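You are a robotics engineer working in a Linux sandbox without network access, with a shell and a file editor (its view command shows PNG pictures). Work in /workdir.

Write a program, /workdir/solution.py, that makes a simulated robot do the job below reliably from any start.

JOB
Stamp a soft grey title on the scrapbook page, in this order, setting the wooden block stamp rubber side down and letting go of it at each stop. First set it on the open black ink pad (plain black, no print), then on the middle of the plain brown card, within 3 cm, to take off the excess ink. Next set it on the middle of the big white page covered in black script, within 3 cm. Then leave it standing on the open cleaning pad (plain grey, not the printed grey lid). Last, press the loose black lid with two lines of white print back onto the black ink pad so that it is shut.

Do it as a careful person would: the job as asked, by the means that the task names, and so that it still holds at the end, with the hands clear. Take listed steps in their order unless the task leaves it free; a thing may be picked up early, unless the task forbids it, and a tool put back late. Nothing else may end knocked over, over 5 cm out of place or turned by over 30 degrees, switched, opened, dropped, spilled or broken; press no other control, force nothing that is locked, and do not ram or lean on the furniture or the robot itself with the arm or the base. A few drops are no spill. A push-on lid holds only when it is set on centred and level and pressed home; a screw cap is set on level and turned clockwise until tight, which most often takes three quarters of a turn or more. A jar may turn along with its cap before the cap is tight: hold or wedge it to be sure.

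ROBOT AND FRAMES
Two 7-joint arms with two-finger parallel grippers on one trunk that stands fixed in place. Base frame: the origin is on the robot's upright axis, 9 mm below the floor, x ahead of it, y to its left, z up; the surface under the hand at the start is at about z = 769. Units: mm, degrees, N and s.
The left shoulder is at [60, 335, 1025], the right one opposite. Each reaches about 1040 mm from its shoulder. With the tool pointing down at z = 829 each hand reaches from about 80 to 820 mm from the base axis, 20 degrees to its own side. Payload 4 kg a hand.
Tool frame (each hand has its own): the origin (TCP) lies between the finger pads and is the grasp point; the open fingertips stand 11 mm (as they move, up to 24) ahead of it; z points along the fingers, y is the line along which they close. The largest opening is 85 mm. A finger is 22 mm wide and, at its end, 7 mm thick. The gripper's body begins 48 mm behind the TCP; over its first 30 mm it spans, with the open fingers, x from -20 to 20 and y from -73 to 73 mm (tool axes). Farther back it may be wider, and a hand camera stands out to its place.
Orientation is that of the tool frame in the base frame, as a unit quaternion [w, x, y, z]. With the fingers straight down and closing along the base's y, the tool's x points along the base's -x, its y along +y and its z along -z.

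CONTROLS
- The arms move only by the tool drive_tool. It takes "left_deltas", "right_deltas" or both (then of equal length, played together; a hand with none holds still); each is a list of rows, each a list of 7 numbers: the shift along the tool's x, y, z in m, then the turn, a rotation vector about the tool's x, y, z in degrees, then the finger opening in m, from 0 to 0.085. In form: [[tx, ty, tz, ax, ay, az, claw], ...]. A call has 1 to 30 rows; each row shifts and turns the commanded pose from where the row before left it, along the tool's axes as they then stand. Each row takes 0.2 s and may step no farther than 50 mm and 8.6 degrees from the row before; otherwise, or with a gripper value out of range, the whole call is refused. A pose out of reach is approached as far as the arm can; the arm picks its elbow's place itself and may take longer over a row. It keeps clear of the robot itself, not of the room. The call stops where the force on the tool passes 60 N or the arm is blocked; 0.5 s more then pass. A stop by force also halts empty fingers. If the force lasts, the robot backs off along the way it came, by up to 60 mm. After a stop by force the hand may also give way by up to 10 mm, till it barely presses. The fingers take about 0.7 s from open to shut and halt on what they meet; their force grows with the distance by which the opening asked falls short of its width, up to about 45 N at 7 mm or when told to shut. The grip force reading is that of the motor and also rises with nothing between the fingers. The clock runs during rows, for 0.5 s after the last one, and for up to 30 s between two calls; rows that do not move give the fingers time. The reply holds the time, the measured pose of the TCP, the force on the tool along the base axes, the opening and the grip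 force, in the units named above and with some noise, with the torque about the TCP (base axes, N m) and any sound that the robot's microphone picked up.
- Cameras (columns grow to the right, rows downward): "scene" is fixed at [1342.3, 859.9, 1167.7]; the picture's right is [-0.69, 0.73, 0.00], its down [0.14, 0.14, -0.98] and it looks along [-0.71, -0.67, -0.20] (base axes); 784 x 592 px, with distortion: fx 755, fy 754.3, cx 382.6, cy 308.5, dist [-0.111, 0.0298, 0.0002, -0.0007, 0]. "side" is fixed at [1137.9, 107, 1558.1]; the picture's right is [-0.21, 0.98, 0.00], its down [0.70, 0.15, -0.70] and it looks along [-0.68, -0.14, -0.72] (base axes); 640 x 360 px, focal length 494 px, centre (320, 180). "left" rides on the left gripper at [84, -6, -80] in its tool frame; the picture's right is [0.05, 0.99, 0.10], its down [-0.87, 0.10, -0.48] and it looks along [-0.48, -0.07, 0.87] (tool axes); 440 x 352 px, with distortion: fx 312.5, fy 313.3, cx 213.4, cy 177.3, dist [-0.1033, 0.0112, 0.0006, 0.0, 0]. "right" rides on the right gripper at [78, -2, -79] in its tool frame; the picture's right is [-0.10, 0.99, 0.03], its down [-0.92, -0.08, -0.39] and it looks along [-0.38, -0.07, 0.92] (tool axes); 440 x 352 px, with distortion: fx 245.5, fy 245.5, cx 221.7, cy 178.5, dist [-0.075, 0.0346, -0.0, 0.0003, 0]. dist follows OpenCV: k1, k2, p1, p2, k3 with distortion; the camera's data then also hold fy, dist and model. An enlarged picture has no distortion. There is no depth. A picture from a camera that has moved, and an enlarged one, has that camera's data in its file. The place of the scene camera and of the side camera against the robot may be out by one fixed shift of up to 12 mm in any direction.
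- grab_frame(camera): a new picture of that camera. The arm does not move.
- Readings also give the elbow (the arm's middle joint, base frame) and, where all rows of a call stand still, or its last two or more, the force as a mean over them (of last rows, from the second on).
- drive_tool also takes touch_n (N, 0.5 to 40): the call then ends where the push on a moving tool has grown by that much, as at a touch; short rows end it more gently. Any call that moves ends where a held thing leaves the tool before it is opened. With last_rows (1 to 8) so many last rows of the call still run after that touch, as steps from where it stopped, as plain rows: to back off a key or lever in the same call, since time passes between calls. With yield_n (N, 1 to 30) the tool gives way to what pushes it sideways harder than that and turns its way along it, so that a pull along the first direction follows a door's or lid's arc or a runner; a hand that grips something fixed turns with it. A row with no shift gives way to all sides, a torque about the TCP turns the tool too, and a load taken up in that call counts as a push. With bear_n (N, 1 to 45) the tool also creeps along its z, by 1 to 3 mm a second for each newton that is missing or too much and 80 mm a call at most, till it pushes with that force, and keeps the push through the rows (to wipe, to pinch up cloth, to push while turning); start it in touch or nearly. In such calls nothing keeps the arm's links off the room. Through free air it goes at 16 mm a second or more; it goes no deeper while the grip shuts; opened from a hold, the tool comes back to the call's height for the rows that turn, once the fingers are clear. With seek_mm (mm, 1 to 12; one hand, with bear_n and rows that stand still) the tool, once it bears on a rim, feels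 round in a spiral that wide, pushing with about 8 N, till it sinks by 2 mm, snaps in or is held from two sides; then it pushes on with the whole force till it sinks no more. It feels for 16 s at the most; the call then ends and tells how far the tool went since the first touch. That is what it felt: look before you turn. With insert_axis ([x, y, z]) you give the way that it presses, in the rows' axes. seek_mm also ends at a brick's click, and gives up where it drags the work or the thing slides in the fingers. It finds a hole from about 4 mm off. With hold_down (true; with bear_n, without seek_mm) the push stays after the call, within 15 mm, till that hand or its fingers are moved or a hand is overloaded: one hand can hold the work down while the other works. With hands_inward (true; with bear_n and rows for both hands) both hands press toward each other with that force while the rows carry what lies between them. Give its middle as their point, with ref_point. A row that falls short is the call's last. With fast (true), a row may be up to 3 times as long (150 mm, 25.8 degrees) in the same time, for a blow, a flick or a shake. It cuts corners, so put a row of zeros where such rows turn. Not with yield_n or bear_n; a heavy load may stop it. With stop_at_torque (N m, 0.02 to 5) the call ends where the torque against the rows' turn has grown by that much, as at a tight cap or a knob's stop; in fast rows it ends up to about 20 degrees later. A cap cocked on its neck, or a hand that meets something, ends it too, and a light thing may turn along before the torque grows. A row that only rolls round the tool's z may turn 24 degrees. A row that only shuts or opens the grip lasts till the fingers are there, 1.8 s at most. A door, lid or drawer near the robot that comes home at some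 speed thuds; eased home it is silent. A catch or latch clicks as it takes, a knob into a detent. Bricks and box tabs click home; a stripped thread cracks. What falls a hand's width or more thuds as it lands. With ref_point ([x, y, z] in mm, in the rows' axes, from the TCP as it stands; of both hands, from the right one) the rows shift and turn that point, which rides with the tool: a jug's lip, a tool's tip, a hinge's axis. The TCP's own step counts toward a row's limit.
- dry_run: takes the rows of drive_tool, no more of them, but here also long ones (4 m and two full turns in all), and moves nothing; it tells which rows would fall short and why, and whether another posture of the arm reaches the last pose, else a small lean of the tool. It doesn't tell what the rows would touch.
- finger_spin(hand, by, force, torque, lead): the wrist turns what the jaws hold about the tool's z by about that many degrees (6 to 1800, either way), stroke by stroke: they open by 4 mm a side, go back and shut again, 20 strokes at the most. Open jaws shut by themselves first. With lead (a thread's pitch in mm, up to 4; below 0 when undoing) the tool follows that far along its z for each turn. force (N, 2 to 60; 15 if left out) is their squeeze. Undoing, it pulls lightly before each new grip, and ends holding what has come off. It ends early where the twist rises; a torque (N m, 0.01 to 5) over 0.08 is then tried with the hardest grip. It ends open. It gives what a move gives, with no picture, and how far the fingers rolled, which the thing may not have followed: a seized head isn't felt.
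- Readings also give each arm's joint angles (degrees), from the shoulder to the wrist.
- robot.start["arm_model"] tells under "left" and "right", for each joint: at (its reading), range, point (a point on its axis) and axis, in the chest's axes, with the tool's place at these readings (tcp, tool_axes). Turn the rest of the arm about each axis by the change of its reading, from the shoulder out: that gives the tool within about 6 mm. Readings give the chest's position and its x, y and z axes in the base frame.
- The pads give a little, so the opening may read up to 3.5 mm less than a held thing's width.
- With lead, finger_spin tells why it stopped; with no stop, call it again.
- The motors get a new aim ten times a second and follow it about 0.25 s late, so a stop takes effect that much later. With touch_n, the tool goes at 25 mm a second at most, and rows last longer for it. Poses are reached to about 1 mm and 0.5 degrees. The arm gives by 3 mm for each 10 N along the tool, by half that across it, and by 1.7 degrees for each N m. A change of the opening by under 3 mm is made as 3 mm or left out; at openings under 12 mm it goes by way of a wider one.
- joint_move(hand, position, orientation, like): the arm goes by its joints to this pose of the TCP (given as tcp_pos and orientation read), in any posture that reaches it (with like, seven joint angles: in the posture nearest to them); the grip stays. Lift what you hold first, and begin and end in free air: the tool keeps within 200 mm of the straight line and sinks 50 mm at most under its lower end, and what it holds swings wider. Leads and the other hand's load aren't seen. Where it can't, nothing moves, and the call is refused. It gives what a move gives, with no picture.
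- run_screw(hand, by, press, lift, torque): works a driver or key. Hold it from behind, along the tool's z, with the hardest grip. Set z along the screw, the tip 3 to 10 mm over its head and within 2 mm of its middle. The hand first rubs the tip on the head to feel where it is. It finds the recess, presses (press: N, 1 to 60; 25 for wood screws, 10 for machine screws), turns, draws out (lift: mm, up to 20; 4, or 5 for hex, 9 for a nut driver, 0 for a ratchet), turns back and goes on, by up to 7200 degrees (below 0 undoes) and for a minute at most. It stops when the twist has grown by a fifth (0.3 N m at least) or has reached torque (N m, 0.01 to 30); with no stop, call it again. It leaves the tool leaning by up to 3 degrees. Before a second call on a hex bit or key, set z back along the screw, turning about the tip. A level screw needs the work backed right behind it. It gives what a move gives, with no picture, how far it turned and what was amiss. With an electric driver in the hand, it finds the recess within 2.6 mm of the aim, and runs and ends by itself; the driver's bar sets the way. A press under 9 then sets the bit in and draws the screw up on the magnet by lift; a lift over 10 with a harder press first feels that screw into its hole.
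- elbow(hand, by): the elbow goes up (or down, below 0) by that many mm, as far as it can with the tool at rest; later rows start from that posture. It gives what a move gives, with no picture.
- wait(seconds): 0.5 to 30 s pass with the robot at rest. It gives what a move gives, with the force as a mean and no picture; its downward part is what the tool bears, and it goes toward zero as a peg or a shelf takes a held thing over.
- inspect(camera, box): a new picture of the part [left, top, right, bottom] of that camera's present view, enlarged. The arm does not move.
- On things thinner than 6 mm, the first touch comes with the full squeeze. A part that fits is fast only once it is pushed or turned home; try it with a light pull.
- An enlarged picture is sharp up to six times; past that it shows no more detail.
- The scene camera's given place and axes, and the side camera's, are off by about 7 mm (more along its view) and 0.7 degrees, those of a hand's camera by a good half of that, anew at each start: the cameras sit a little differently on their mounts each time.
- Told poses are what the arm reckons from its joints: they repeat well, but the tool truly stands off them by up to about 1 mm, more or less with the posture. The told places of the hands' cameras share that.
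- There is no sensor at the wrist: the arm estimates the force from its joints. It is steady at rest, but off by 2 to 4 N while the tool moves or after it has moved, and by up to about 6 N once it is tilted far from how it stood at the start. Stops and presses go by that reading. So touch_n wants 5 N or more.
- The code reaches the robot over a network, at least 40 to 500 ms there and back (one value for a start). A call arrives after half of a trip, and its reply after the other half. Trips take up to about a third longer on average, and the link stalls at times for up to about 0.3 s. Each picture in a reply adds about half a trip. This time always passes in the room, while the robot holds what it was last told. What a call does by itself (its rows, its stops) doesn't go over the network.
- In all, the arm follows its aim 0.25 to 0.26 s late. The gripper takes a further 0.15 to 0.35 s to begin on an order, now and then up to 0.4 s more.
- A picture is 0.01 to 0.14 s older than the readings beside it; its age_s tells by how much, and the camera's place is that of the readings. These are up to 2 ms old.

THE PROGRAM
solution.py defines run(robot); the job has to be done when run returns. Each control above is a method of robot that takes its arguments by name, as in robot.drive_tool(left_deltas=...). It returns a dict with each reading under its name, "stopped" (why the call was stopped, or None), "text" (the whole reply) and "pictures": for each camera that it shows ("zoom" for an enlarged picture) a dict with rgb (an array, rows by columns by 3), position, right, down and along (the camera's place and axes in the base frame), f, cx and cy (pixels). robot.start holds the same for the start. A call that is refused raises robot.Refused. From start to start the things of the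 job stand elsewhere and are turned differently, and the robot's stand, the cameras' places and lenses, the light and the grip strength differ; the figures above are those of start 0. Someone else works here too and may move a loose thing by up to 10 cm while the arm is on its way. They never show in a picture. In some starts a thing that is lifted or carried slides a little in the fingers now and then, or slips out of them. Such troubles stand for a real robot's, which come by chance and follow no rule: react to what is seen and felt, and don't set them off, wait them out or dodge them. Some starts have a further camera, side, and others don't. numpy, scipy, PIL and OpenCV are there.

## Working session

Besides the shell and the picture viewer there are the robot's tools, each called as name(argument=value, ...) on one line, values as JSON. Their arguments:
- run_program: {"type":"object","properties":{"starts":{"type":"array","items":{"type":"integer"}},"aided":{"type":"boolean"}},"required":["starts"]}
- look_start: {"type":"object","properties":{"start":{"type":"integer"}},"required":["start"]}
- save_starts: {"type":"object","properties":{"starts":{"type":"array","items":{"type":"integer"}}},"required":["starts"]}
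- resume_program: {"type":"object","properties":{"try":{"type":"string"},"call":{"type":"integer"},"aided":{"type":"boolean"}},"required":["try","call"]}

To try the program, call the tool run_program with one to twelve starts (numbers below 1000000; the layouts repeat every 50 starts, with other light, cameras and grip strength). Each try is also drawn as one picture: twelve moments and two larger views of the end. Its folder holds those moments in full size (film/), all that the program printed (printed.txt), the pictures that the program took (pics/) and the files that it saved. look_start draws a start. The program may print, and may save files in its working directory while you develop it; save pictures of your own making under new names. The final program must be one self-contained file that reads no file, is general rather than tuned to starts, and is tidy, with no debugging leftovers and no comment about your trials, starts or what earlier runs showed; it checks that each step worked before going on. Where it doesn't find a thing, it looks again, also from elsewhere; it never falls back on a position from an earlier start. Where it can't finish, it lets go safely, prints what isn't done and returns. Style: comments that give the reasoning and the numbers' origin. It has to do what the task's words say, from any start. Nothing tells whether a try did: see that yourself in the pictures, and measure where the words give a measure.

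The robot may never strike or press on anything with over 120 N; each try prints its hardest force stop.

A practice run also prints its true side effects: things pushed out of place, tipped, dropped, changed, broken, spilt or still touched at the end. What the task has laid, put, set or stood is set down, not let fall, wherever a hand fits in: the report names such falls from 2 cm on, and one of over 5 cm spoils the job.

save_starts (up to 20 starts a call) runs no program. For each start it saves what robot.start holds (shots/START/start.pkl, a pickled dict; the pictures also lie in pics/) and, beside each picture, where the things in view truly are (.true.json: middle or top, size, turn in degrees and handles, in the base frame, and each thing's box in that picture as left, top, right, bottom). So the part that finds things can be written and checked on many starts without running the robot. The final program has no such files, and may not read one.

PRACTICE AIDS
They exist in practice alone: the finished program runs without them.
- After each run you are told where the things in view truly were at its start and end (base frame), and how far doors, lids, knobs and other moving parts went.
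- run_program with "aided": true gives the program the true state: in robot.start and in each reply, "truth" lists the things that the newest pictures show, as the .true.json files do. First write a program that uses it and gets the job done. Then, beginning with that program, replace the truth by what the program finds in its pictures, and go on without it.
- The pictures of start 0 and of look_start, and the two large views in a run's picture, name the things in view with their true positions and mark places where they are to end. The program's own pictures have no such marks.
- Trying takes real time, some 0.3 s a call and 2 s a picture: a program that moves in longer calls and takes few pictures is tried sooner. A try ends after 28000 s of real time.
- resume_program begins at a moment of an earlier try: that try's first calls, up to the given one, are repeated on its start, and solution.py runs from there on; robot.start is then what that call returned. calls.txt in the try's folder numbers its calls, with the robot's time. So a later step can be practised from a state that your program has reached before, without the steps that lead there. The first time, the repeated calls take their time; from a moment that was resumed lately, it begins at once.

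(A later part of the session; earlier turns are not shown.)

```bash
cd /workdir && sed -n 1,520p main.py
```

```text
"""Ink a block stamp, blot it, stamp the page, leave it on the cleaning pad, shut the ink pad.

Both hand cameras survey the table and are calibrated on the script page, which also gives
the table's height. Things are told apart by size, colour and print, and each is looked at
again just before it is taken or something is set on it. The stamp is let go at every stop,
and pressed once with the fingertips where it is to take or give ink. The lid is hooked over
the pad's rim, let go and pressed until it snaps. Each step is checked by camera; after a
slip, a fall or a moved thing, the robot looks again and repeats the step.

Units are mm, degrees and N, in the base frame unless said otherwise.
"""
from collections import Counter, namedtuple
from dataclasses import dataclass
from itertools import product

import cv2
import numpy as np
from scipy.ndimage import gaussian_filter1d
from scipy.optimize import least_squares
from scipy.signal import find_peaks
from scipy.spatial.transform import Rotation

UP = np.array([0.0, 0.0, 1.0])
TABLE_ABOUT = 769   # from the robot's description; good to 1 cm, so only a first guess
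OPEN = 85           # the largest opening
TOUCH = 6           # N; the force estimate is off by up to 4 N while the arm moves
CLOSE = 130         # TCP height for close looks: the fingertips pass over a mug of 10 cm
WIDE = 230          # TCP height for searching: over everything, and shows 15 cm all round
SURVEY = 290        # TCP height at which four pictures cover one arm's half of the table
LEVEL = 5           # a tilt that is seen from above counts from here on; less may be noise
FELT = (70, 46, 0)  # the top of an open pad, inside its 3 x 2 inch case
TRIES = 10          # for each step; a slip or a moved thing uses up one


class Retry(Exception):
    """This try of a step failed; look again and start the step over."""


class GiveUp(Exception):
    """The job can't be finished."""


# ---------------------------------------------------------------- geometry

def wrap(angle, period=360):
    return (angle + period / 2) % period - period / 2


def rotation(vector):
    return Rotation.from_rotvec(vector, degrees=True).as_matrix()


def rotation_vector(matrix):
    return Rotation.from_matrix(matrix).as_rotvec(degrees=True)


def turn(yaw):
    return rotation(UP * yaw)


def heading(vector):
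    return np.degrees(np.arctan2(vector[1], vector[0]))


def tilt(axes):
    return np.degrees(np.arccos(min(1, axes[2, 2])))


def apart(a, b):
    """Level distance."""
    return np.linalg.norm((a - b)[..., :2], axis=-1)


def tool_axes(yaw, lean):
    """Fingers down, their tips leaning toward the heading `yaw`, the camera on that side."""
    return turn(yaw) @ rotation([0, -lean, 0]) @ np.diag([1.0, -1.0, -1.0])


def tool_yaw(axes):
    return wrap(heading(axes[:, 1]) + 90)


def fingertip(width):
    """How far the tips stand ahead of the TCP: 57 mm links swing them from 11 to 24 mm."""
    return np.sqrt(57.15 ** 2 - (width / 2 - 5) ** 2) - 32.6


def grid(centre, axes, size, step):
    """Points `step` apart over a rectangle, with its middle in the middle of the array."""
    u, v = np.meshgrid(*(np.arange(-n, n + 1) * step
                         for n in (int(round(side / step / 2)) for side in size[:2])))
    return centre + u[..., None] * axes[:, 0] + v[..., None] * axes[:, 1]


def corners(top, axes, size, margin=0):
    """The corners of a box that is given by the middle of its top face."""
    x, y = size[0] / 2 + margin, size[1] / 2 + margin
    return top + np.array(list(product((-x, x), (-y, y), (0, -size[2])))) @ axes.T


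@dataclass(eq=False)
class Thing:
    """What a thing looks like, and where it was last seen."""
    name: str
    size: tuple              # length, width, height; some percent off does no harm
    tone: tuple = None       # lightness, warmth and tint against white (see TONE)
    spread: tuple = None     # how far light and camera may shift each of these
    least: float = 0         # lowest score of `spot` that counts as seeing it
    lines: int = 0           # lines of print on top
    ink: float = 0           # least log contrast of a line; below 0 for dark print
    top: np.ndarray = None   # middle of its top face
    axes: np.ndarray = None  # x along its length, z out of its top face
    face: object = None      # its print as learned here, by which it is followed

    @property
    def yaw(self):
        return heading(self.axes[:, 0])


# ---------------------------------------------------------------- pictures

# Log RGB to lightness (green), warmth (red over blue) and tint (purple over green).
TONE = np.array([[0, 1, 0], [1, 0, -1], [1, -2, 1]], np.float32)


def camera_axes(picture):
    return np.array([picture[key] for key in ("right", "down", "along")]).T


class View:
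    """A picture of a hand's camera, with the fingers masked out."""

    def __init__(self, hand, picture):
        self.hand, self.picture = hand, picture
        self.rgb = np.asarray(picture["rgb"], np.float32) + 8  # 8 keeps grain out of the logs
        self.grey = np.log(self.rgb.mean(2))
        self.free = np.ones(self.grey.shape, np.float32)
        inner, tip = hand.width / 2, fingertip(hand.width)
        finger = [(14, inner, tip + 3), (14, inner + 11, tip + 3),
                  (14, inner, -30), (14, inner + 22, -30)]
        knuckle = [(20, inner, tip - 38), (20, inner + 28, tip - 38), (20, 0, -50), (20, 75, -50)]
        for part, side in product((finger, knuckle), (-1, 1)):
            points = [(x * face, y * side, z) for x, y, z in part for face in (-1, 1)]
            self.hide(hand.tcp + np.array(points) @ hand.axes.T)

    def camera(self, mount=None):
        """Place and axes of the camera: the told ones, corrected for how it sits."""
        mount = self.hand.mount if mount is None else mount
        told = camera_axes(self.picture)
        return self.picture["position"] + told @ mount[:3], told @ rotation(mount[3:])

    def rays(self, points):
        place, axes = self.camera()
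        return (points - place) @ axes

    def pixel_size(self, point):
        return max(self.rays(point)[2], 1) / self.picture["f"]

    def project(self, points):
        pic, rays = self.picture, self.rays(points)
        x, y = (rays[..., i] / np.maximum(rays[..., 2], 1) for i in (0, 1))
        k1, k2, p1, p2, k3 = pic.get("dist", np.zeros(5))
        r = np.minimum(x * x + y * y, 2)  # past the corners the lens model would fold back
        radial = 1 + r * (k1 + r * (k2 + r * k3))
        u = x * radial + 2 * p1 * x * y + p2 * (r + 2 * x * x)
        v = y * radial + 2 * p2 * x * y + p1 * (r + 2 * y * y)
        # cx and cy count from the picture's corner, OpenCV from the first pixel's middle.
        return np.stack([pic["cx"] + pic["f"] * u,
                         pic["cy"] + pic.get("fy", pic["f"]) * v], -1) - 0.5

    def hide(self, points):
        pixels = np.clip(self.project(points), -5000, 5000).astype(np.int32)
        cv2.fillConvexPoly(self.free, cv2.convexHull(pixels), 0)

    def sample(self, image, points):
        """The image's values at a grid of points in space, and which of them are in sight."""
        pixels = self.project(points).astype(np.float32)
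        return (cv2.remap(image, pixels, None, cv2.INTER_LINEAR, borderMode=cv2.BORDER_REPLICATE),
                cv2.remap(self.free, pixels, None, cv2.INTER_LINEAR) > 0.99)

    def field(self):
        """Middle and radius of the part of the table that is in the picture."""
        (place, axes), pic, (rows, columns) = self.camera(), self.picture, self.grey.shape
        rays = np.array([((u - pic["cx"]) / pic["f"], (v - pic["cy"]) / pic["f"], 1)
                         for u in (0, columns) for v in (0, rows)]) @ axes.T
        ends = place + rays * (self.hand.table - place[2]) / np.minimum(rays[:, 2:], -0.6)
        middle = np.r_[ends.mean(0)[:2], self.hand.table]
        return middle, min(apart(ends, middle).max(), 500)

    def colours(self, cast=None):
        """Log RGB against the light table and paper, which takes out exposure and colour cast.
        A tan table would pass for a cast, so give the camera's own where the hue matters."""
        white = whitest(cv2.blur(self.rgb, (3, 3))[self.free > 0])
        return np.log(self.rgb / (white if cast is None else white[1] * cast))


def whitest(pixels):
    whiteness = pixels.min(1)
    low, high = np.percentile(whiteness, [80, 95])  # the top 5 % may be glare
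    return np.median(pixels[(whiteness >= low) & (whiteness <= high)], 0)


def blur(image, sigma):
    return cv2.GaussianBlur(image, (0, 0), max(sigma, 0.3))


def turned(image, yaw):
    """A square map as seen in axes that are turned by `yaw` about its middle."""
    n = len(image)
    return cv2.warpAffine(image, cv2.getRotationMatrix2D((n // 2, n // 2), yaw, 1), (n, n))


def best_match(image, patch):
    """Correlation of a patch at its best place, and that place from the image's middle."""
    scores = cv2.matchTemplate(image, patch, cv2.TM_CCORR)
    rows, columns = scores.shape
    own = np.square(patch).sum() + 1e-6
    energy = cv2.sqrBoxFilter(image, -1, patch.shape[::-1], anchor=(0, 0), normalize=False)
    scores /= np.sqrt(own * np.maximum(energy[:rows, :columns], own / 5))  # blank matches nothing
    _, score, _, (x, y) = cv2.minMaxLoc(scores)
    if not (0 < x < columns - 1 and 0 < y < rows - 1):
        return 0, np.zeros(3)
    dx, dy = ((a - c) / (2 * (a - 2 * b + c) - 1e-9)  # top of the parabola through three values
              for a, b, c in (scores[y, x - 1:x + 2], scores[y - 1:y + 2, x]))
    return score, np.array([x + dx - columns // 2, y + dy - rows // 2, 0])


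def window(image, row, column, half):
    return image[row - half:row + half + 1, column - half:column + half + 1]


class TableMap:
    """Several views laid onto the table: where there is script, and where clutter."""
    STEP = 2.5

    def __init__(self, views):
        self.middle = np.mean([view.field()[0] for view in views], 0)
        points = grid(self.middle, np.eye(3), (1600, 1600), self.STEP)
        script, self.clutter, count = np.zeros((3, *points.shape[:2]), np.float32)
        for view in views:
            pixel = view.pixel_size(view.field()[0])
            box = (int(18 / pixel) | 1,) * 2  # a little more than a line of script
            tone = blur(view.colours(), 1.2 / pixel) @ TONE.T
            paper = cv2.morphologyEx(tone[..., 0], cv2.MORPH_CLOSE, np.ones(box))
            pale = (paper > -0.9) & (cv2.blur(np.hypot(tone[..., 1], tone[..., 2]), box) < 0.3)
            inked = cv2.blur(np.float32(paper - tone[..., 0] > 0.1), box) > 0.3
            found, seen = view.sample(np.float32(np.dstack([pale & inked, ~pale])), points)
            script += found[..., 0] * seen
            self.clutter = np.maximum(self.clutter, found[..., 1] * seen)
            count += seen
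        self.script = np.where(count > 0, script / np.maximum(count, 1), np.float32(0.4))
        bare = cv2.blur(self.clutter + self.script, (int(65 / self.STEP),) * 2) < 0.02
        self.bare = list(points[::12, ::12][bare[::12, ::12]])  # room for the stamp, 3 cm apart
        self.clutter = cv2.blur(self.clutter, (int(90 / self.STEP),) * 2)  # a wrist's width

    def clutter_at(self, points):
        n = len(self.clutter)
        index = np.clip((points - self.middle) / self.STEP + n // 2, 0, n - 1).astype(int)
        return self.clutter[index[..., 1], index[..., 0]]

    def find(self, page):
        """Put the page on the square with the most script in it and the least around it."""
        n, side = len(self.script), int(page.size[0] / self.STEP) | 1
        around, best = side + 16, (0,)
        for yaw in range(-45, 45, 3):
            image = turned(self.script, yaw)
            inner, outer = (cv2.boxFilter(image, -1, (k, k), normalize=False)
                            for k in (side, around))
            _, score, _, (x, y) = cv2.minMaxLoc(
                inner / side ** 2 - 0.5 * (outer - inner) / (around ** 2 - side ** 2))
            best = max(best, (score, yaw, x - n // 2, y - n // 2))
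        if best[0] < page.least:
            return False
        page.axes = turn(best[1])
        page.top = self.middle + page.axes @ [*best[2:], 0] * self.STEP
        return True


def fit_mount(hand, views, middle):
    """Find how the camera sits and how high the table is: only with both right does the
    script land on the same place of the table in all views. True if it then does."""
    step, half = 0.8, 22  # patches of 36 mm hold parts of two or three lines
    for reach in (25, 5, 4):  # at first 20 mm, for 1 cm of height and the mount's error
        points = grid(np.r_[middle[:2], hand.table], np.eye(3), (400, 400), step)
        flat = [view.sample(view.grey, points) for view in views]
        (first, first_seen), *others = [(blur(g, 1) - blur(g, 6), seen) for g, seen in flat]
        pairs = []
        for view, (image, seen) in zip(views[1:], others):
            matches = []
            for at in product(range(50, len(points) - 50, 25), repeat=2):
                patch = window(first, *at, half)
                if window(seen & first_seen, *at, half).all() and np.median(abs(patch)) > 0.03:
                    score, shift = best_match(window(image, *at, half + reach), patch)
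                    if score > 0.7:
                        matches.append((points[at], points[at] + shift * step))
            if len(matches) >= 10:
                here, there = np.swapaxes(matches, 0, 1)
                pairs.append((view, views[0].rays(here), view.rays(there)))
        if len(pairs) < 5:
            return False

        def land(view, rays, x):
            place, axes = view.camera(x[:6])
            rays = rays @ axes.T
            return (place + rays * (x[6] - place[2]) / rays[:, 2:])[:, :2].ravel()

        def gaps(x):  # the last two terms hold the mount near its stated 4 mm and 0.4 degrees
            return np.concatenate([land(views[0], a, x) - land(view, b, x) for view, a, b in pairs]
                                  + [x[:3] / 8, x[3:6] / 0.8])

        fit = least_squares(gaps, np.r_[hand.mount, hand.table], f_scale=0.5,
                            loss="soft_l1" if reach > 5 else "cauchy")
        hand.mount, hand.table = fit.x[:6], fit.x[6]
    return np.median(abs(fit.fun)) < 0.6 and abs(hand.table - TABLE_ABOUT) < 35


def spot(view, things):
    """For each thing, the places in the view that look like it: (score, top, axes), best first.

    The score is the strength of a rectangle's four edges times how well its inside has the
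    thing's colour. A hidden part counts as a weak edge and as a middling colour.
    """
    step = 2.0
    middle, radius = view.field()
    camera = view.camera()[0]
    points = grid(middle, np.eye(3), (2 * radius, 2 * radius), step)
    image = blur(view.colours(view.hand.cast), 0.4 * step / view.pixel_size(middle))
    image, seen = view.sample(image, points)
    n, likeness, scale = len(image), {}, {}
    for thing in things:
        scale[thing] = 1 / (1 - thing.size[2] / (camera - middle)[2])  # a raised top looks larger
        off = np.square((image @ TONE.T - thing.tone) / thing.spread)
        like = np.where(seen, np.exp(-0.5 * np.square(off).sum(2)), 0.4)
        if thing.top is not None:  # at its known place, allow for the arm's shadow on it
            local = (camera + (points - camera) / scale[thing] - thing.top) @ thing.axes
            like = np.maximum(like, 0.8 * (2 * abs(local) < thing.size)[..., :2].all(2))
        likeness[thing] = np.float32(like)
    seen = cv2.erode(np.uint8(seen), np.ones((3, 3)))
    across, along = np.array([-0.5, -0.5, 0, 0.5, 0.5]), np.ones(7) / 7
    found = {thing: [] for thing in things}
    for yaw in range(0, 90, 5):
        colours, visible, edges = turned(image, yaw), turned(seen, yaw) > 0, []
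        for kernels in ((across, along), (along, across)):
            change = np.sqrt(cv2.transform(cv2.sepFilter2D(colours, -1, *kernels) ** 2,
                                           np.ones((1, 3))))
            edges.append(np.where(visible, change / (change + 0.4), np.float32(0.1)))
        for thing, quarter in product(things, (0, 1)):
            a, b = (int(round(thing.size[i] * scale[thing] / step / 2))
                    for i in (quarter, 1 - quarter))
            ex, ey = cv2.blur(edges[0], (1, 2 * b - 3)), cv2.blur(edges[1], (2 * a - 3, 1))
            sides = np.roll(ex, a, 1) * np.roll(ex, -a, 1) * np.roll(ey, b, 0) * np.roll(ey, -b, 0)
            scores = (np.sqrt(np.sqrt(abs(sides)))
                      * cv2.blur(turned(likeness[thing], yaw), (2 * a - 1, 2 * b - 1)))
            for _ in range(3):
                _, score, _, (x, y) = cv2.minMaxLoc(scores)
                cv2.circle(scores, (x, y), min(a, b), 0, -1)
                place = middle + turn(yaw) @ [x - n // 2, y - n // 2, 0] * step
                found[thing].append((score, camera + (place - camera) / scale[thing],
                                     turn(yaw + 90 * quarter)))
    return {thing: distinct(found[thing], thing) for thing in things}


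def distinct(places, thing):
    """The best of each cluster of places; half the needed score is still worth a better look."""
    kept = []
    for place in sorted(places, key=lambda place: -place[0]):
        if place[0] > thing.least / 2 and all(apart(place[1], other[1]) > 35 for other in kept):
            kept.append(place)
    return kept


def spot_fallen(hand, stamp, near):
    """The stamp where it has fallen near that place, as a Thing with y toward its rubber; or None.

    Its wood is as brown as the card, so go by the rubber, which has over twice as much red as
    green: a strip of 3 mm along the wood, or a whole face where the stamp lies on its back.
    Inked, that face is black, but so are shadows; it counts only where no red is found.
    """
    view = hand.zoom(hand.look(), corners(near, turn(tool_yaw(hand.axes)), (220, 220, 0)))
    light, warmth, tint = cv2.split(blur(view.colours(hand.cast), 0.6) @ TONE.T)
    red = np.clip(np.minimum((warmth + tint - 0.6) / 0.5, tint / 0.3), 0, 1)
    black = np.float32((light < -1.3) & (warmth < 0.2))
    brown = (light > -1.3) & (warmth > 0.25) & (tint < 0.1)

    def share(image, x, y, columns, rows):
        return np.roll(cv2.blur(image, (columns, rows)), (-y, -x), (0, 1))

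    (length, width, height), best, fallen = stamp.size, 0.4, None
    for size, colour in (((length, height, width), red), ((width, height, length), red),
                         (stamp.size, red), (stamp.size, black)):
        if fallen and colour is black:
            break
        middle, span = np.r_[near[:2], hand.table + size[2]], size[0] - 3
        points = grid(middle, np.eye(3), (240, 240), 1)
        image, seen = view.sample(np.dstack([colour, brown]), points)
        seen &= apart(points, middle) < 120  # farther off, scraps of red paper could pass for it
        for yaw in range(0, 360, 4):
            rubber, wood = cv2.split(turned(image * seen[..., None], yaw))
            other = turned(np.float32(seen), yaw) - rubber
            if size == stamp.size:
                y, rows, scores = 0, width - 3, share(other, 0, width // 2 + 2, span, 3)
            else:
                y, rows, scores = height // 2 - 2, 3, share(wood, 0, -2, span, height - 7)
            scores *= share(rubber, 0, y, span, rows) * share(other, 0, y - rows // 2 - 4, span, 3)
            for end in (-1, 1):
                scores *= share(other, end * (span // 2 + 4), y, 5, rows)
            _, score, _, at = cv2.minMaxLoc(scores)
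            if score > best:
                top = middle + turn(yaw) @ np.r_[np.subtract(at, len(wood) // 2), 0]
                best, fallen = score, Thing(stamp.name, size, top=top, axes=turn(yaw))
    return fallen


def word_pose(view, top, size):
    """Top and axes of a face near that place, by the one dark word along its middle. That shows
    even where the wood has the table's colour and its shadow makes the stronger edges."""
    step, reach, fits = 0.5, 9, []
    x, y, _ = np.moveaxis(grid(np.zeros(3), np.eye(3), size, step) / size, -1, 0)
    # The word takes up 84 % of the length and 44 % of the width; ink beyond counts against.
    weight = np.float32(1 - (x / 0.42) ** 8 - (y / 0.22) ** 2).clip(-1)
    for axes in map(turn, range(0, 180, 2)):
        grey, seen = view.sample(view.grey, grid(top, axes, np.add(size, 2 * reach), step))
        ink = cv2.morphologyEx(blur(grey, 0.7), cv2.MORPH_BLACKHAT, np.ones((7, 7))) * seen
        _, score, _, at = cv2.minMaxLoc(cv2.matchTemplate(ink.clip(0, 0.5), weight, cv2.TM_CCORR))
        fits.append((score, top + axes[:, :2] @ (np.multiply(at, step) - reach), axes))
    return max(fits, key=lambda fit: fit[0])[1:]


def print_fits(view, thing, top, axes, contrast=1.0):
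    """Whether the face has as many lines of print as the thing; that tells pads from lids."""
    dark = thing.ink < 0  # the stamp's word fills its top; on the others, keep off the rim
    size = np.subtract(thing.size[:2], (8, 1) if dark else (16, 11))
    grey, seen = view.sample(view.grey, grid(top, axes, size, 0.5))
    grey = blur(-grey if dark else grey, 1.2)
    strokes = cv2.morphologyEx(grey, cv2.MORPH_TOPHAT, np.ones((27, 1))) * seen  # under 14 mm tall
    by_row = gaussian_filter1d(np.percentile(strokes, 80, axis=1), 3)
    lines = find_peaks(by_row, prominence=0, distance=20)[1]["prominences"]
    if lines.max(initial=0) < abs(thing.ink) * (contrast if thing.lines else 1):
        return thing.lines == 0
    return thing.lines == (lines > lines.max() / 4).sum()  # glare may wash out one of them


def outline(view, top, axes, size, sign, reach=4.0):
    """Fit a rectangle of about the given size to the edges near it; gives its top and axes.

    sign is 1 where it gets lighter outward, -1 darker, 0 for any change of colour. Opposite
    edges are sought as a pair, or a shadow beside one would pass for it. With sign 1 the walls
    are as dark as the top, so where the camera sees a wall, the edge is at its foot.
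    """
    step, camera = 0.1, view.camera()[0]
    image = blur(np.log(view.rgb + 12), 0.8)
    if sign < 0:  # nothing lighter than the inside counts, or a gleam on a rim would make an edge
        inside = view.sample(image, grid(top, axes, np.divide(size, 1.3), 2))[0]
        image = np.minimum(image, np.median(inside, (0, 1)))
    play, n = int(0.02 * size[0] / step), int(reach / step)  # sizes may be 4 % off
    for turns in (np.arange(-4, 4.1, 1), np.arange(-0.6, 0.61, 0.15)):
        fits = []
        for trial in (axes @ turn(angle) for angle in turns):
            sides = []
            for k in range(4):
                side = trial @ turn(90 * k)
                middle = top + side[:, 0] * size[k % 2] / 2
                if sign > 0 and (camera - middle) @ side[:, 0] > 0:
                    middle = middle - side[:, 2] * size[2]
                strip = (2 * (n + play) * step, 0.8 * size[1 - k % 2])  # the corners are round
                values, seen = view.sample(image, grid(middle, side, strip, step))
                change = ((np.gradient(values, axis=1) * seen[..., None]).sum(0)
                          / np.maximum(seen.sum(0), len(seen) / 3)[:, None])
                edge = sign * change.sum(1) if sign else np.linalg.norm(change, axis=1)
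                sides.append(np.log(np.maximum(edge, 0) + 0.02))  # four faint beat three strong
            for grown in range(2 * play + 1):
                part = slice(grown, grown + 2 * n + 1)
                pairs = [sides[k][part] + sides[k + 2][part][::-1] for k in (0, 1)]
                shift = np.r_[np.argmax(pairs, 1) - n, 0] * step
                fits.append((np.max(pairs, 1).sum(), top + trial @ shift, trial))
        _, top, axes = max(fits, key=lambda fit: fit[0])
    return top, axes


def framed(view, top, axes, size):
    """Whether that rectangle has four straight edges with a plain margin inside them. Floor
    boards, photos and paper scraps can have a thing's colour and print, but not that too."""
    image = blur(view.sample(np.log(view.rgb + 12), grid(top, axes, np.add(size, 8), 0.5))[0], 1)
    edges, specks = [], []
    for k in range(4):
        side = np.rot90(image, k)[:17, 16:-16]  # from 4 mm outside the edge to 4 mm inside
        margin = side[13:].mean(0)
        edges.append(np.linalg.norm(np.median(side[3:14] - side[:11], 1), axis=1).max())
        specks.append(np.percentile(abs(margin[4:] - margin[:-4]).max(1), 90))
    return min(edges) > 1.7 * np.mean(specks)  # in clutter the two are alike at best


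class Face:
    """The print on a thing's top, learned from one view to find the thing in others."""
    COARSE, FINE = 0.8, 0.25

    def __init__(self, view, thing, size):
        self.size, self.sign = np.array(size, float), np.sign(thing.ink).item()
        self.scale = 1.0  # true size over learned size, which is true distance over measured one
        self.coarse = self.strokes(view, thing.top, thing.axes, size, self.COARSE)
        self.fine = self.strokes(view, thing.top, thing.axes, size, self.FINE)

    def strokes(self, view, top, axes, size, step):
        """Only what is as thin as print, at even contrast: edges and shadows drop out."""
        grey, seen = view.sample(blur(view.grey, 0.5 * step / view.pixel_size(top)),
                                 grid(top, axes, size, step))
        pen = np.ones((int(2 / step + 5) | 1,) * 2)  # 2 mm for a stroke, and five steps of blur
        ink = cv2.morphologyEx(blur(self.sign * grey, 1), cv2.MORPH_TOPHAT, pen)
        ink = blur(ink, 0.7) - blur(ink, 4)
        return ink / np.sqrt(blur(ink ** 2, 6) + 0.04 ** 2) * seen  # grain stays under 0.04

    def search(self, view, top, axes, reach, turns):
        """The best (correlation, top, axes) within the plane of the given pose."""
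        span = 2 * reach + np.linalg.norm(self.size)
        image, fits = self.strokes(view, top, axes, (span, span), self.COARSE), []
        for angle in turns:
            score, shift = best_match(turned(image, angle), self.coarse)
            trial = axes @ turn(angle)
            fits.append((score, top + trial @ shift * self.COARSE, trial))
        return max(fits, key=lambda fit: fit[0])
```

```bash
cd /workdir && sed -n 520,980p main.py
```

```text
        return max(fits, key=lambda fit: fit[0])

    def refine(self, view, top, axes):
        """From a pose within 3 mm, (correlation, top, axes) with the height and the tilt."""
        step, half = self.FINE, 16  # patches of 8 mm, about one letter
        local = grid(np.zeros(3), np.eye(3), self.size, step)
        rows, columns = self.fine.shape
        inked = [at for at in product(range(half, rows - half, 8), range(half, columns - half, 8))
                 if window(self.fine, *at, half).std() > 0.55]
        camera, normal = view.camera()[0], axes[:, 2]
        top = camera + (top - camera) / self.scale
        for reach in (12, 6, 3, 3):
            image = self.strokes(view, top, axes, self.size + 2 * reach * step, step)
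            marks, places = [], []
            for i, j in inked:
                score, shift = best_match(window(image, i + reach, j + reach, half + reach),
                                          window(self.fine, i, j, half))
                if score > 0.6:
                    marks.append(local[i, j])
                    places.append(top + axes @ (local[i, j] + shift * step))
            if len(marks) < 10:
                return 0, top, axes
            seen = view.rays(np.array(places))

            def gaps(x):
                trial = rotation(x[3:]) @ axes
                rays = view.rays(top + x[:3] + np.array(marks) @ trial.T)
                # Seen from straight above a slight tilt hardly shows, so lean on the expected one.
                return np.r_[(rays * seen[:, 2:] / rays[:, 2:] - seen)[:, :2].ravel(),
                             trial[:, 2] - normal]

            x = least_squares(gaps, np.zeros(6), loss="soft_l1", f_scale=0.1).x
            top, axes = top + x[:3], rotation(x[3:]) @ axes
        image = self.strokes(view, top, axes, self.size, step)
        score = cv2.matchTemplate(image, self.fine, cv2.TM_CCOEFF_NORMED)[0, 0]
        return score, camera + (top - camera) * self.scale, axes

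    def settle(self, view, top, z):
        """Where a known height tells the distance better than the print's size, go by that."""
        camera = view.camera()[0]
        ratio = (z - camera[2]) / (top[2] - camera[2])
        self.scale *= ratio
        return camera + (top - camera) * ratio


# ---------------------------------------------------------------- one arm

class Hand:
    # The arm's links as its model gives them: shoulder to elbow, to wrist, to TCP.
    UPPER, FORE, TOOL = 420.0, 314.0, 309.5
    EASY = [-40, 15, -10, 90, 0, 65, 30]  # joint angles: elbow up, the rolling joints near zero

    def __init__(self, robot, name):
        self.robot, self.name = robot, name
        self.side = 1 if name == "left" else -1
        self.shoulder = np.array([60, 335 * self.side, 1025.0])
        self.opening = OPEN
        self.mount, self.table = np.zeros(6), TABLE_ABOUT
        self.cast = None   # the colour that its camera gives to white paper
        self.holds = None  # the width of what is held
        self.heard = ""
        self.note(robot.start)
        picture = robot.start["pictures"][name]
        self.eye = self.axes.T @ (picture["position"] - self.tcp)  # the camera in the tool's frame
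        self.eye_axes = self.axes.T @ camera_axes(picture)

    def note(self, reply):
        self.tcp, orientation, self.force, self.width, self.joints = (
            np.float64(reply[f"{self.name}_{key}"])
            for key in ("tcp_pos", "orientation", "force", "width", "joint angles"))
        self.axes = Rotation.from_quat(np.roll(orientation, -1)).as_matrix()
        self.heard += str(reply.get("heard") or "")

    def strain(self, tcp, yaw, lean):
        """How awkward a pose is: about 0 if easy, inf if out of reach. Takes arrays of angles."""
        y, t = np.broadcast_arrays(np.radians(yaw), np.radians(lean))
        along = np.stack([np.sin(t) * np.cos(y), np.sin(t) * np.sin(y), -np.cos(t)], -1)
        wrist = tcp - self.TOOL * along - self.shoulder
        reach = np.linalg.norm(wrist, axis=-1)
        twist = abs(yaw - heading(tcp - self.shoulder))
        # With the elbow up, the triangle of the links gives the forearm's slope. A tool in line
        # with the forearm is singular: the wrist flips there, and runs into its limits later.
        cosine = (self.FORE ** 2 + reach ** 2 - self.UPPER ** 2) / (2 * self.FORE * reach)
        slope = np.arccos(np.clip(cosine, -1, 1)) - np.arcsin(wrist[..., 2] / reach)
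        swing = y - np.arctan2(wrist[..., 1], wrist[..., 0])
        bend = np.degrees(np.arccos(np.cos(slope) * np.sin(t) * np.cos(swing)
                                    + np.sin(slope) * np.cos(t)))
        cost = ((np.maximum(reach - 680, 0) / 15) ** 2 + (np.maximum(340 - reach, 0) / 30) ** 2
                + (np.maximum(22 - bend, 0) / 9) ** 2 + (twist / 70) ** 4)
        # The elbow's range of 2 to 145 degrees spans 243 to 734 mm; keep inside that.
        return np.where((reach > 275) & (reach < 726) & (twist < 110), cost, np.inf)

    def drive(self, rows, **guard):
        """Play rows; gives why they were stopped, or None."""
        for first in range(0, len(rows), 30):
            deltas = {f"{self.name}_deltas": rows[first:first + 30]}
            reply = self.robot.drive_tool(**deltas, **guard)
            self.note(reply)
            if self.holds and self.width < self.holds - 5:  # the pads give by 3.5 mm at most
                self.holds = None
                raise Retry("it slipped out of the fingers")
            if reply["stopped"] or "a touch in row" in reply["text"]:
                return reply["stopped"] or "a touch"
        return None

    def rows(self, tcp, axes, step, ease):
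        """Rows along a straight line. The heading turns by way of the front; from straight
        back, it goes the way that unwinds the last joint."""
        bias = 5 * self.side * np.sign(self.joints[6])
        swing = wrap(tool_yaw(axes) + bias) - wrap(tool_yaw(self.axes) + bias)
        rest = rotation_vector((turn(swing) @ self.axes).T @ axes)
        # Eased rows peak at 1.5 times their mean, and a row may turn by 8.6 degrees.
        count = int(max(np.linalg.norm(tcp - self.tcp) / step,
                        (abs(swing) + np.linalg.norm(rest)) / 5.5)) + 1
        rows, place, frame = [], self.tcp, self.axes
        for t in np.arange(1, count + 1) / count:
            t = t * t * (3 - 2 * t) if ease else t
            new_place = self.tcp + (tcp - self.tcp) * t
            new_frame = turn(swing * t) @ self.axes @ rotation(rest * t)
            rows.append(np.r_[frame.T @ (new_place - place) / 1000,
                              rotation_vector(frame.T @ new_frame), self.opening / 1000].tolist())
            place, frame = new_place, new_frame
        return rows

    def still(self, count):
        return [[0.0] * 6 + [float(self.opening) / 1000]] * count

    def go(self, tcp, axes=None, step=30, within=3):
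        """Move through free air, correcting until it is that near. True if it got there."""
        axes = self.axes if axes is None else axes
        for _ in range(4):
            stopped = self.drive(self.rows(tcp, axes, step, True) + self.still(2))
            if stopped and "left the tool" not in stopped:
                raise Retry(f"the {self.name} arm was stopped on its way")
            if np.linalg.norm(tcp - self.tcp) < within:
                break
        return np.linalg.norm(tcp - self.tcp) < 3 and tilt(self.axes.T @ axes) < 2

    def reach(self, tcp, axes):
        """Go slowly, and about as near as the arm can."""
        if not self.go(tcp, axes, step=14, within=1.2):
            raise Retry(f"the {self.name} arm doesn't reach the place")

    def lower(self, z, step=1.2, force=TOUCH):
        """Go down to a height, or until something is touched. True if it was."""
        tcp = np.r_[self.tcp[:2], z]
        return bool(self.drive(self.rows(tcp, self.axes, step, False), touch_n=force))

    def rise(self, height):
        if self.tcp[2] < self.table + height - 5:
            self.go(np.r_[self.tcp[:2], self.table + height], step=15)

    def open(self, width):
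        self.opening = min(width, OPEN)
        self.drive(self.still(3))

    def viewpoint(self, point, height, axes):
        """The TCP at that height from which the camera looks straight at the point."""
        eye, gaze = axes @ self.eye, axes @ self.eye_axes[:, 2]
        return point - eye - gaze * (point[2] - self.table - height - eye[2]) / gaze[2]

    def aim(self, point, height, twist=0, lean=25):
        """Point the camera at a point from the easy pose nearest to the one wished for.
        The camera is tilted by about 25 degrees, so with that lean it looks straight down."""
        options = []
        for share, angle in product(np.linspace(0, 1, 8), range(-10, 71, 5)):
            yaw = heading(point - self.shoulder) + twist * share
            axes = tool_axes(yaw, angle)
            tcp = self.viewpoint(point, height, axes)
            wish = ((angle - lean) / 15) ** 2 + (twist * (1 - share) / 25) ** 2
            options.append((wish + 2 * self.strain(tcp, yaw, angle), tcp, axes))
        cost, tcp, axes = min(options, key=lambda option: option[0])
        if np.isfinite(cost):
            self.rise(height)
            self.opening = OPEN  # shut fingers would stand in the middle of the picture
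            self.go(tcp, axes)

    def look(self):
        picture = self.robot.grab_frame(camera=self.name)["pictures"][self.name]
        # The arm may have settled a little since its last reading; the camera's place tells.
        self.axes = Rotation.from_matrix(camera_axes(picture) @ self.eye_axes.T).as_matrix()
        self.tcp = picture["position"] - self.axes @ self.eye
        return View(self, picture)

    def zoom(self, view, points):
        """An enlarged picture of the part of the present view that holds these points."""
        whole = np.array(view.grey.shape[::-1])
        pixels = np.clip(view.project(points), 0, whole)
        size = whole * np.clip((np.ptp(pixels, axis=0) / whole).max(), 1 / 6, 1)  # sharp up to 6x
        corner = np.clip((pixels.min(0) + pixels.max(0) - size) / 2, 0, whole - size)
        box = [int(round(value)) for value in (*corner, *(corner + size))]
        return View(self, self.robot.inspect(camera=self.name, box=box)["pictures"]["zoom"])

    def rest(self):
        """Go high and to its own side, out of the other arm's way, and untwist the arm there."""
        place, axes = np.array([500, 540 * self.side, TABLE_ABOUT + SURVEY]), tool_axes(0, 15)
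        if np.linalg.norm(self.tcp - place) > 10:
            self.rise(WIDE)
            self.opening = OPEN
            self.go(place, axes)
        if self.twisted():
            orientation = np.roll(Rotation.from_matrix(axes).as_quat(), 1)
            try:
                self.note(self.robot.joint_move(hand=self.name, position=place.tolist(),
                                                orientation=orientation.tolist(), like=self.EASY))
            except self.robot.Refused:
                pass  # it still works as it is, with less room to turn

    def twisted(self):
        """Whether a rolling joint has used up more than half of its 175 degrees."""
        return abs(self.joints[2::2]).max() > 100


# ---------------------------------------------------------------- the job

# quarter: the hand's heading less the thing's, in quarter turns; an odd one grips its length.
Plan = namedtuple("Plan", "cost hand quarter lean")


class Job:
    def __init__(self, robot):
        self.robot = robot
        self.hands = [Hand(robot, name) for name in ("left", "right")]
        # Craft sizes: 3 x 2 inch pads, a 4 x 3 inch card, a 12 inch page. Against white, black
        # shows about a fifth as bright (log -1.6) and grey felt half (-0.6); wood has 1.55 times
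        # as much red as blue (0.44), kraft paper 1.8 times (0.58). The glossy lid varies the most.
        self.stamp = Thing("stamp", (44, 24, 26), (-0.25, 0.44, -0.15), (0.4, 0.2, 0.18),
                           least=0.14, lines=1, ink=-0.2)
        self.pad = Thing("ink pad", (74, 50, 12), (-1.65, 0, 0), (0.6, 0.2, 0.15),
                         least=0.45, ink=0.14)
        self.lid = Thing("black lid", (79, 55, 8), (-1.3, 0, 0), (1.1, 0.25, 0.15),
                         least=0.3, lines=2, ink=0.5)
        self.card = Thing("brown card", (102, 76, 0), (-0.45, 0.58, -0.1), (0.4, 0.22, 0.2),
                          least=0.24, ink=0.08)
        self.cleaner = Thing("cleaning pad", (73, 49, 12), (-0.55, -0.07, 0), (0.32, 0.13, 0.13),
                             least=0.26, ink=0.06)
        self.page = Thing("page", (305, 305, 0), least=0.7, ink=-1)
        self.blocks = [self.card, self.cleaner, self.lid, self.pad, self.stamp]
        self.stops = [self.pad, self.card, self.page, self.cleaner]
        self.tried = Counter()  # the grips tried in this step; a new try prefers another
        self.blank = None       # the page's middle before the title
        self.map = None
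        self.leads = {}  # for each thing, where the last survey may have seen it: (score, top)

    # ------------------------------------------------------------ finding things

    def use(self, hand):
        """Clear the other arm away; only one works over the table at a time."""
        for other in self.hands:
            if other is not hand or hand.twisted():
                other.rest()
        return hand

    def nearest_hand(self, point):
        """The hand with the shorter way: its reach counts, and a little where it now is."""
        return self.use(min(self.hands, key=lambda hand: apart(hand.shoulder, point)
                            + 0.3 * apart(hand.tcp, point)))

    def survey(self, shift):
        views = []
        for hand in self.hands:
            self.use(hand).rise(WIDE)
            for x, y, lean in ((450, 470, 25), (450, 150, 25), (760, 150, 36), (760, 470, 36)):
                hand.go(np.array([x + shift, y * hand.side + shift, hand.table + SURVEY]),
                        tool_axes(0, lean))
                views.append(hand.look())
        return views

    def note_leads(self, views):
        places = {thing: [] for thing in self.blocks}
        for view in views:
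            for thing, found in spot(view, self.blocks).items():
                # From this far, glare or blur may hide the print, so it only ranks the places.
                for score, top, axes in found:
                    fits = print_fits(view, thing, top, axes, contrast=0.4)
                    places[thing].append((score * (1 if fits else 0.6), top))
        self.leads = {thing: distinct(places[thing], thing)[:8] for thing in self.blocks}

    def calibrate(self, hand, survey):
        """Look at the script from many sides. Turns show the camera's offset, leans tell it
        from the table's height, and the far-apart survey views show its roll."""
        self.use(hand)
        toward = (hand.shoulder - self.page.top) * [1, 1, 0]
        distance = np.linalg.norm(toward)
        point = self.page.top + toward / distance * np.clip(distance - 560, -60, 90)  # easy reach
        views = []
        for twist, lean in ((0, 25), (-70, 5), (-60, 45), (0, -10), (60, 45), (70, 5), (0, 15)):
            hand.aim(point, CLOSE if views else 200, twist, lean)  # the first overlaps all others
            views.append(hand.look())
        if fit_mount(hand, views + [view for view in survey if view.hand is hand], point):
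            paper, seen = views[0].sample(views[0].rgb, grid(point, self.page.axes, (90, 90), 1))
            white = whitest(paper[seen])
            hand.cast = white / white[1]
            return True
        hand.mount, hand.table = np.zeros(6), TABLE_ABOUT
        return False

    def look_round(self, page):
        """Map the table with calibrated cameras; if that fails, from other places."""
        for shift in (0, 60, -60):
            views = self.survey(shift)
            if TableMap(views).find(page) and all(self.calibrate(h, views) for h in self.hands):
                self.map = TableMap(views)
                return self.note_leads(views)
        raise GiveUp("the page wasn't seen well enough to calibrate the cameras on it")

    def get_ready(self):
        for hand in self.hands:
            hand.rest()
        self.persist(self.look_round, self.page)
        for thing in [self.page] + self.blocks:
            self.persist(self.search, thing)
        self.map.bare.append(self.stamp.top - UP * self.stamp.size[2])  # once it is taken
        self.blank = self.persist(self.ink_on_page, self.page)

    def search_page(self):
        """Measure the page from over its corners, and learn the script in its middle."""
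        page = self.page
        for shift in (None, None, 0, 60):
            if shift is not None:
                TableMap(self.survey(shift)).find(page)
            hand, before, views = self.nearest_hand(page.top), page.top, []
            for k in range(4):
                hand.aim(before + page.axes @ turn(90 * k) @ [70, 70, 0], SURVEY)
                views.append(hand.look())
            if TableMap(views).find(page) and apart(page.top, before) < 40:
                page.face = Face(views[-1], page, (110, 110))
                return hand
        raise GiveUp("the page wasn't found")

    def search(self, thing, *places):
        """Find a thing where it may be, or else all over the table. Gives the hand that sees it."""
        if thing is self.page:
            return self.search_page()
        known = thing.top is not None
        leads = [(1, place) for place in (*places, thing.top)] if known else self.leads[thing]
        for shift in (None, 60, -60):
            if shift is not None:
                self.note_leads(self.survey(shift))
                leads = self.leads[thing]
            # Glare and the arm's shadow move with the camera, so look from three sides. A good
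            # lead gets its second look before a poor one gets its first.
            looks = [(score * odds, place, turn(shift or 0) @ [80, 30, 0] * side)
                     for score, place in leads for odds, side in ((1, 0), (0.7, 1), (0.5, -1))]
            for _, place, offset in sorted(looks, key=lambda look: -look[0]):
                hand = self.nearest_hand(place)
                hand.aim(place + offset, WIDE)
                if self.see(hand, thing):
                    return hand
                # A stamp that was never seen standing is taken for fallen only as a last resort.
                if (thing is self.stamp and shift == (None if known else -60)
                        and self.stand_up(hand, place)):
                    raise Retry("it had fallen over")
        raise GiveUp(f"the {thing.name} wasn't found")

    def see(self, hand, thing, cover=None):
        """Look for a thing from where the hand is, and note its pose. cover: what may hide it."""
        def uncovered(view):
            if cover:
                view.hide(corners(cover.top, cover.axes, cover.size, 2))
            return view

        view = uncovered(hand.look())
        if thing.face:
            return self.follow(view, thing)
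        for score, top, axes in spot(view, [thing])[thing][:4]:
            moved = np.inf if thing.top is None else apart(thing.top, top)
            if score < thing.least and moved > 6:  # a weak match counts just where it lay before
                continue
            close = uncovered(hand.zoom(view, corners(top, axes, thing.size, 9)))
            if thing is self.stamp:
                top, axes = word_pose(close, top, thing.size)
            in_sight = close.sample(close.grey, grid(top, axes, thing.size, 2))[1].mean()
            # Near its old place it needn't look plain: the card gets printed on, and the shadow
            # of what stands on a pad would pass for print.
            if thing is self.card:
                known = moved < 30 or moved < 130 and in_sight > 0.6
            else:
                known = moved < 30 and cover and apart(cover.top, top) < 30
            enough = in_sight > (0.5 if moved < 30 else 0.8)  # a narrow lens cuts off one end
            if not (known or enough and print_fits(close, thing, top, axes)):
                continue
            # The raised felt has a dark seam all round, where no cast shadow can mislead.
            size, sign = ((FELT, -1) if thing in (self.pad, self.cleaner)
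                          else (thing.size, 1 if thing is self.lid else 0))
            top, axes = outline(close, top, axes, size, sign)
            if moved < 30 or framed(close, top, axes, size):
                thing.top, thing.axes = top, axes
                if thing.lines:
                    thing.face = Face(close, thing, np.round(np.multiply(thing.size[:2], 0.85)))
                return True
        return False

    def follow(self, view, thing):
        """Find a thing by its learned print."""
        if thing is self.page:
            # Its words repeat, so a wrong place can match by 0.5; the right one does by 0.8.
            turns = np.arange(-9, 10, 1.5)
            score, top, axes = thing.face.search(view, thing.top, thing.axes, 25, turns)
            if score > 0.6:
                thing.top, thing.axes = np.r_[top[:2], view.hand.table], axes
            return score > 0.6
        middle, radius = view.field()
        score, top, axes = max(
            (thing.face.search(view, middle + UP * (thing.size[2] + under), np.eye(3),
                               min(radius, 260) - 30, range(0, 360, 5))
             for under in (0, self.pad.size[2])), key=lambda fit: fit[0])
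        if score < 0.5:
            return False
        close = view.hand.zoom(view, corners(top, axes, thing.size, 5))
        score, top, axes = thing.face.refine(close, top, axes)
        if score < 0.55:  # the page's script can pass the coarse match, but not the fine one
            return False
        for under in (0, self.pad.size[2]) if thing is self.stamp else (0,):
            z = view.hand.table + under + thing.size[2]
            if abs(top[2] - z) < 4.5 and tilt(axes) < LEVEL:
                top, axes = thing.face.settle(view, top, z), turn(heading(axes[:, 0]))
        thing.top, thing.axes = top, axes
        return True

    def check(self, hand, thing):
        """Look closely at a thing that the hand has just left."""
        hand.rise(CLOSE)
        hand.opening = OPEN
        for ahead in (0, 35, -35):
            point = thing.top + turn(tool_yaw(hand.axes)) @ [ahead, 0, 0]
            hand.go(hand.viewpoint(point, CLOSE, hand.axes))
            if self.see(hand, thing):
                return
        raise Retry(f"the {thing.name} isn't where it was left")

    # ------------------------------------------------------------ choosing a grip

    def effort(self, hand, point, yaw, lean):
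        """Strain of working at a point, more where a leaning hand lies low over clutter."""
        back = -np.stack([np.cos(np.radians(yaw)), np.sin(np.radians(yaw)), 0 * yaw], -1)
        slope = np.radians(max(lean, 1))
        low = (90 + 45 / np.sin(slope)) * np.tan(slope)  # so far back it is under a mug's height
        # It also looks from 8 cm farther back; being higher there, that counts for less.
        clutter = sum(self.map.clutter_at(point + back * way) * (1.5 if way < low else 0.4)
                      for way in np.arange(80, low + 80, 30))
        return hand.strain(point + UP * 25, yaw, lean) + clutter

    def crowded(self, thing, quarter):
        """Whether an open finger would come down on a pad or the lid beside the thing."""
        half = thing.size[1 - quarter % 2] / 2
        tips = [(x, side * (half + y), 0) for x, y, side in product((-12, 0, 12), (4, 18), (-1, 1))]
        tips = thing.top + np.array(tips) @ turn(thing.yaw + 90 * quarter).T
        return any((2 * abs((tips - other.top) @ other.axes) - 5 < other.size)[:, :2].all(1).any()
                   for other in (self.pad, self.cleaner, self.lid)
                   if other is not thing and other.top[2] > thing.top[2] - thing.size[2] + 4)

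    def way_to_set(self, hand, thing, target, quarter, lean):
        """The cost and the hand's heading of the best way to set the thing on the target."""
        angles = np.arange(0, 360, 180 if thing is self.lid else 10)
        yaws = wrap(target.yaw + angles + 90 * quarter)
        costs = (self.effort(hand, target.top, yaws, lean)
                 + ((yaws - wrap(thing.yaw + 90 * quarter)) / 150) ** 2)
        if target.size[2]:  # lengthwise, the stamp has the most felt around it
            costs += np.minimum((wrap(angles, 180) / 30) ** 2, 4)
        return costs.min(), yaws[costs.argmin()]
```

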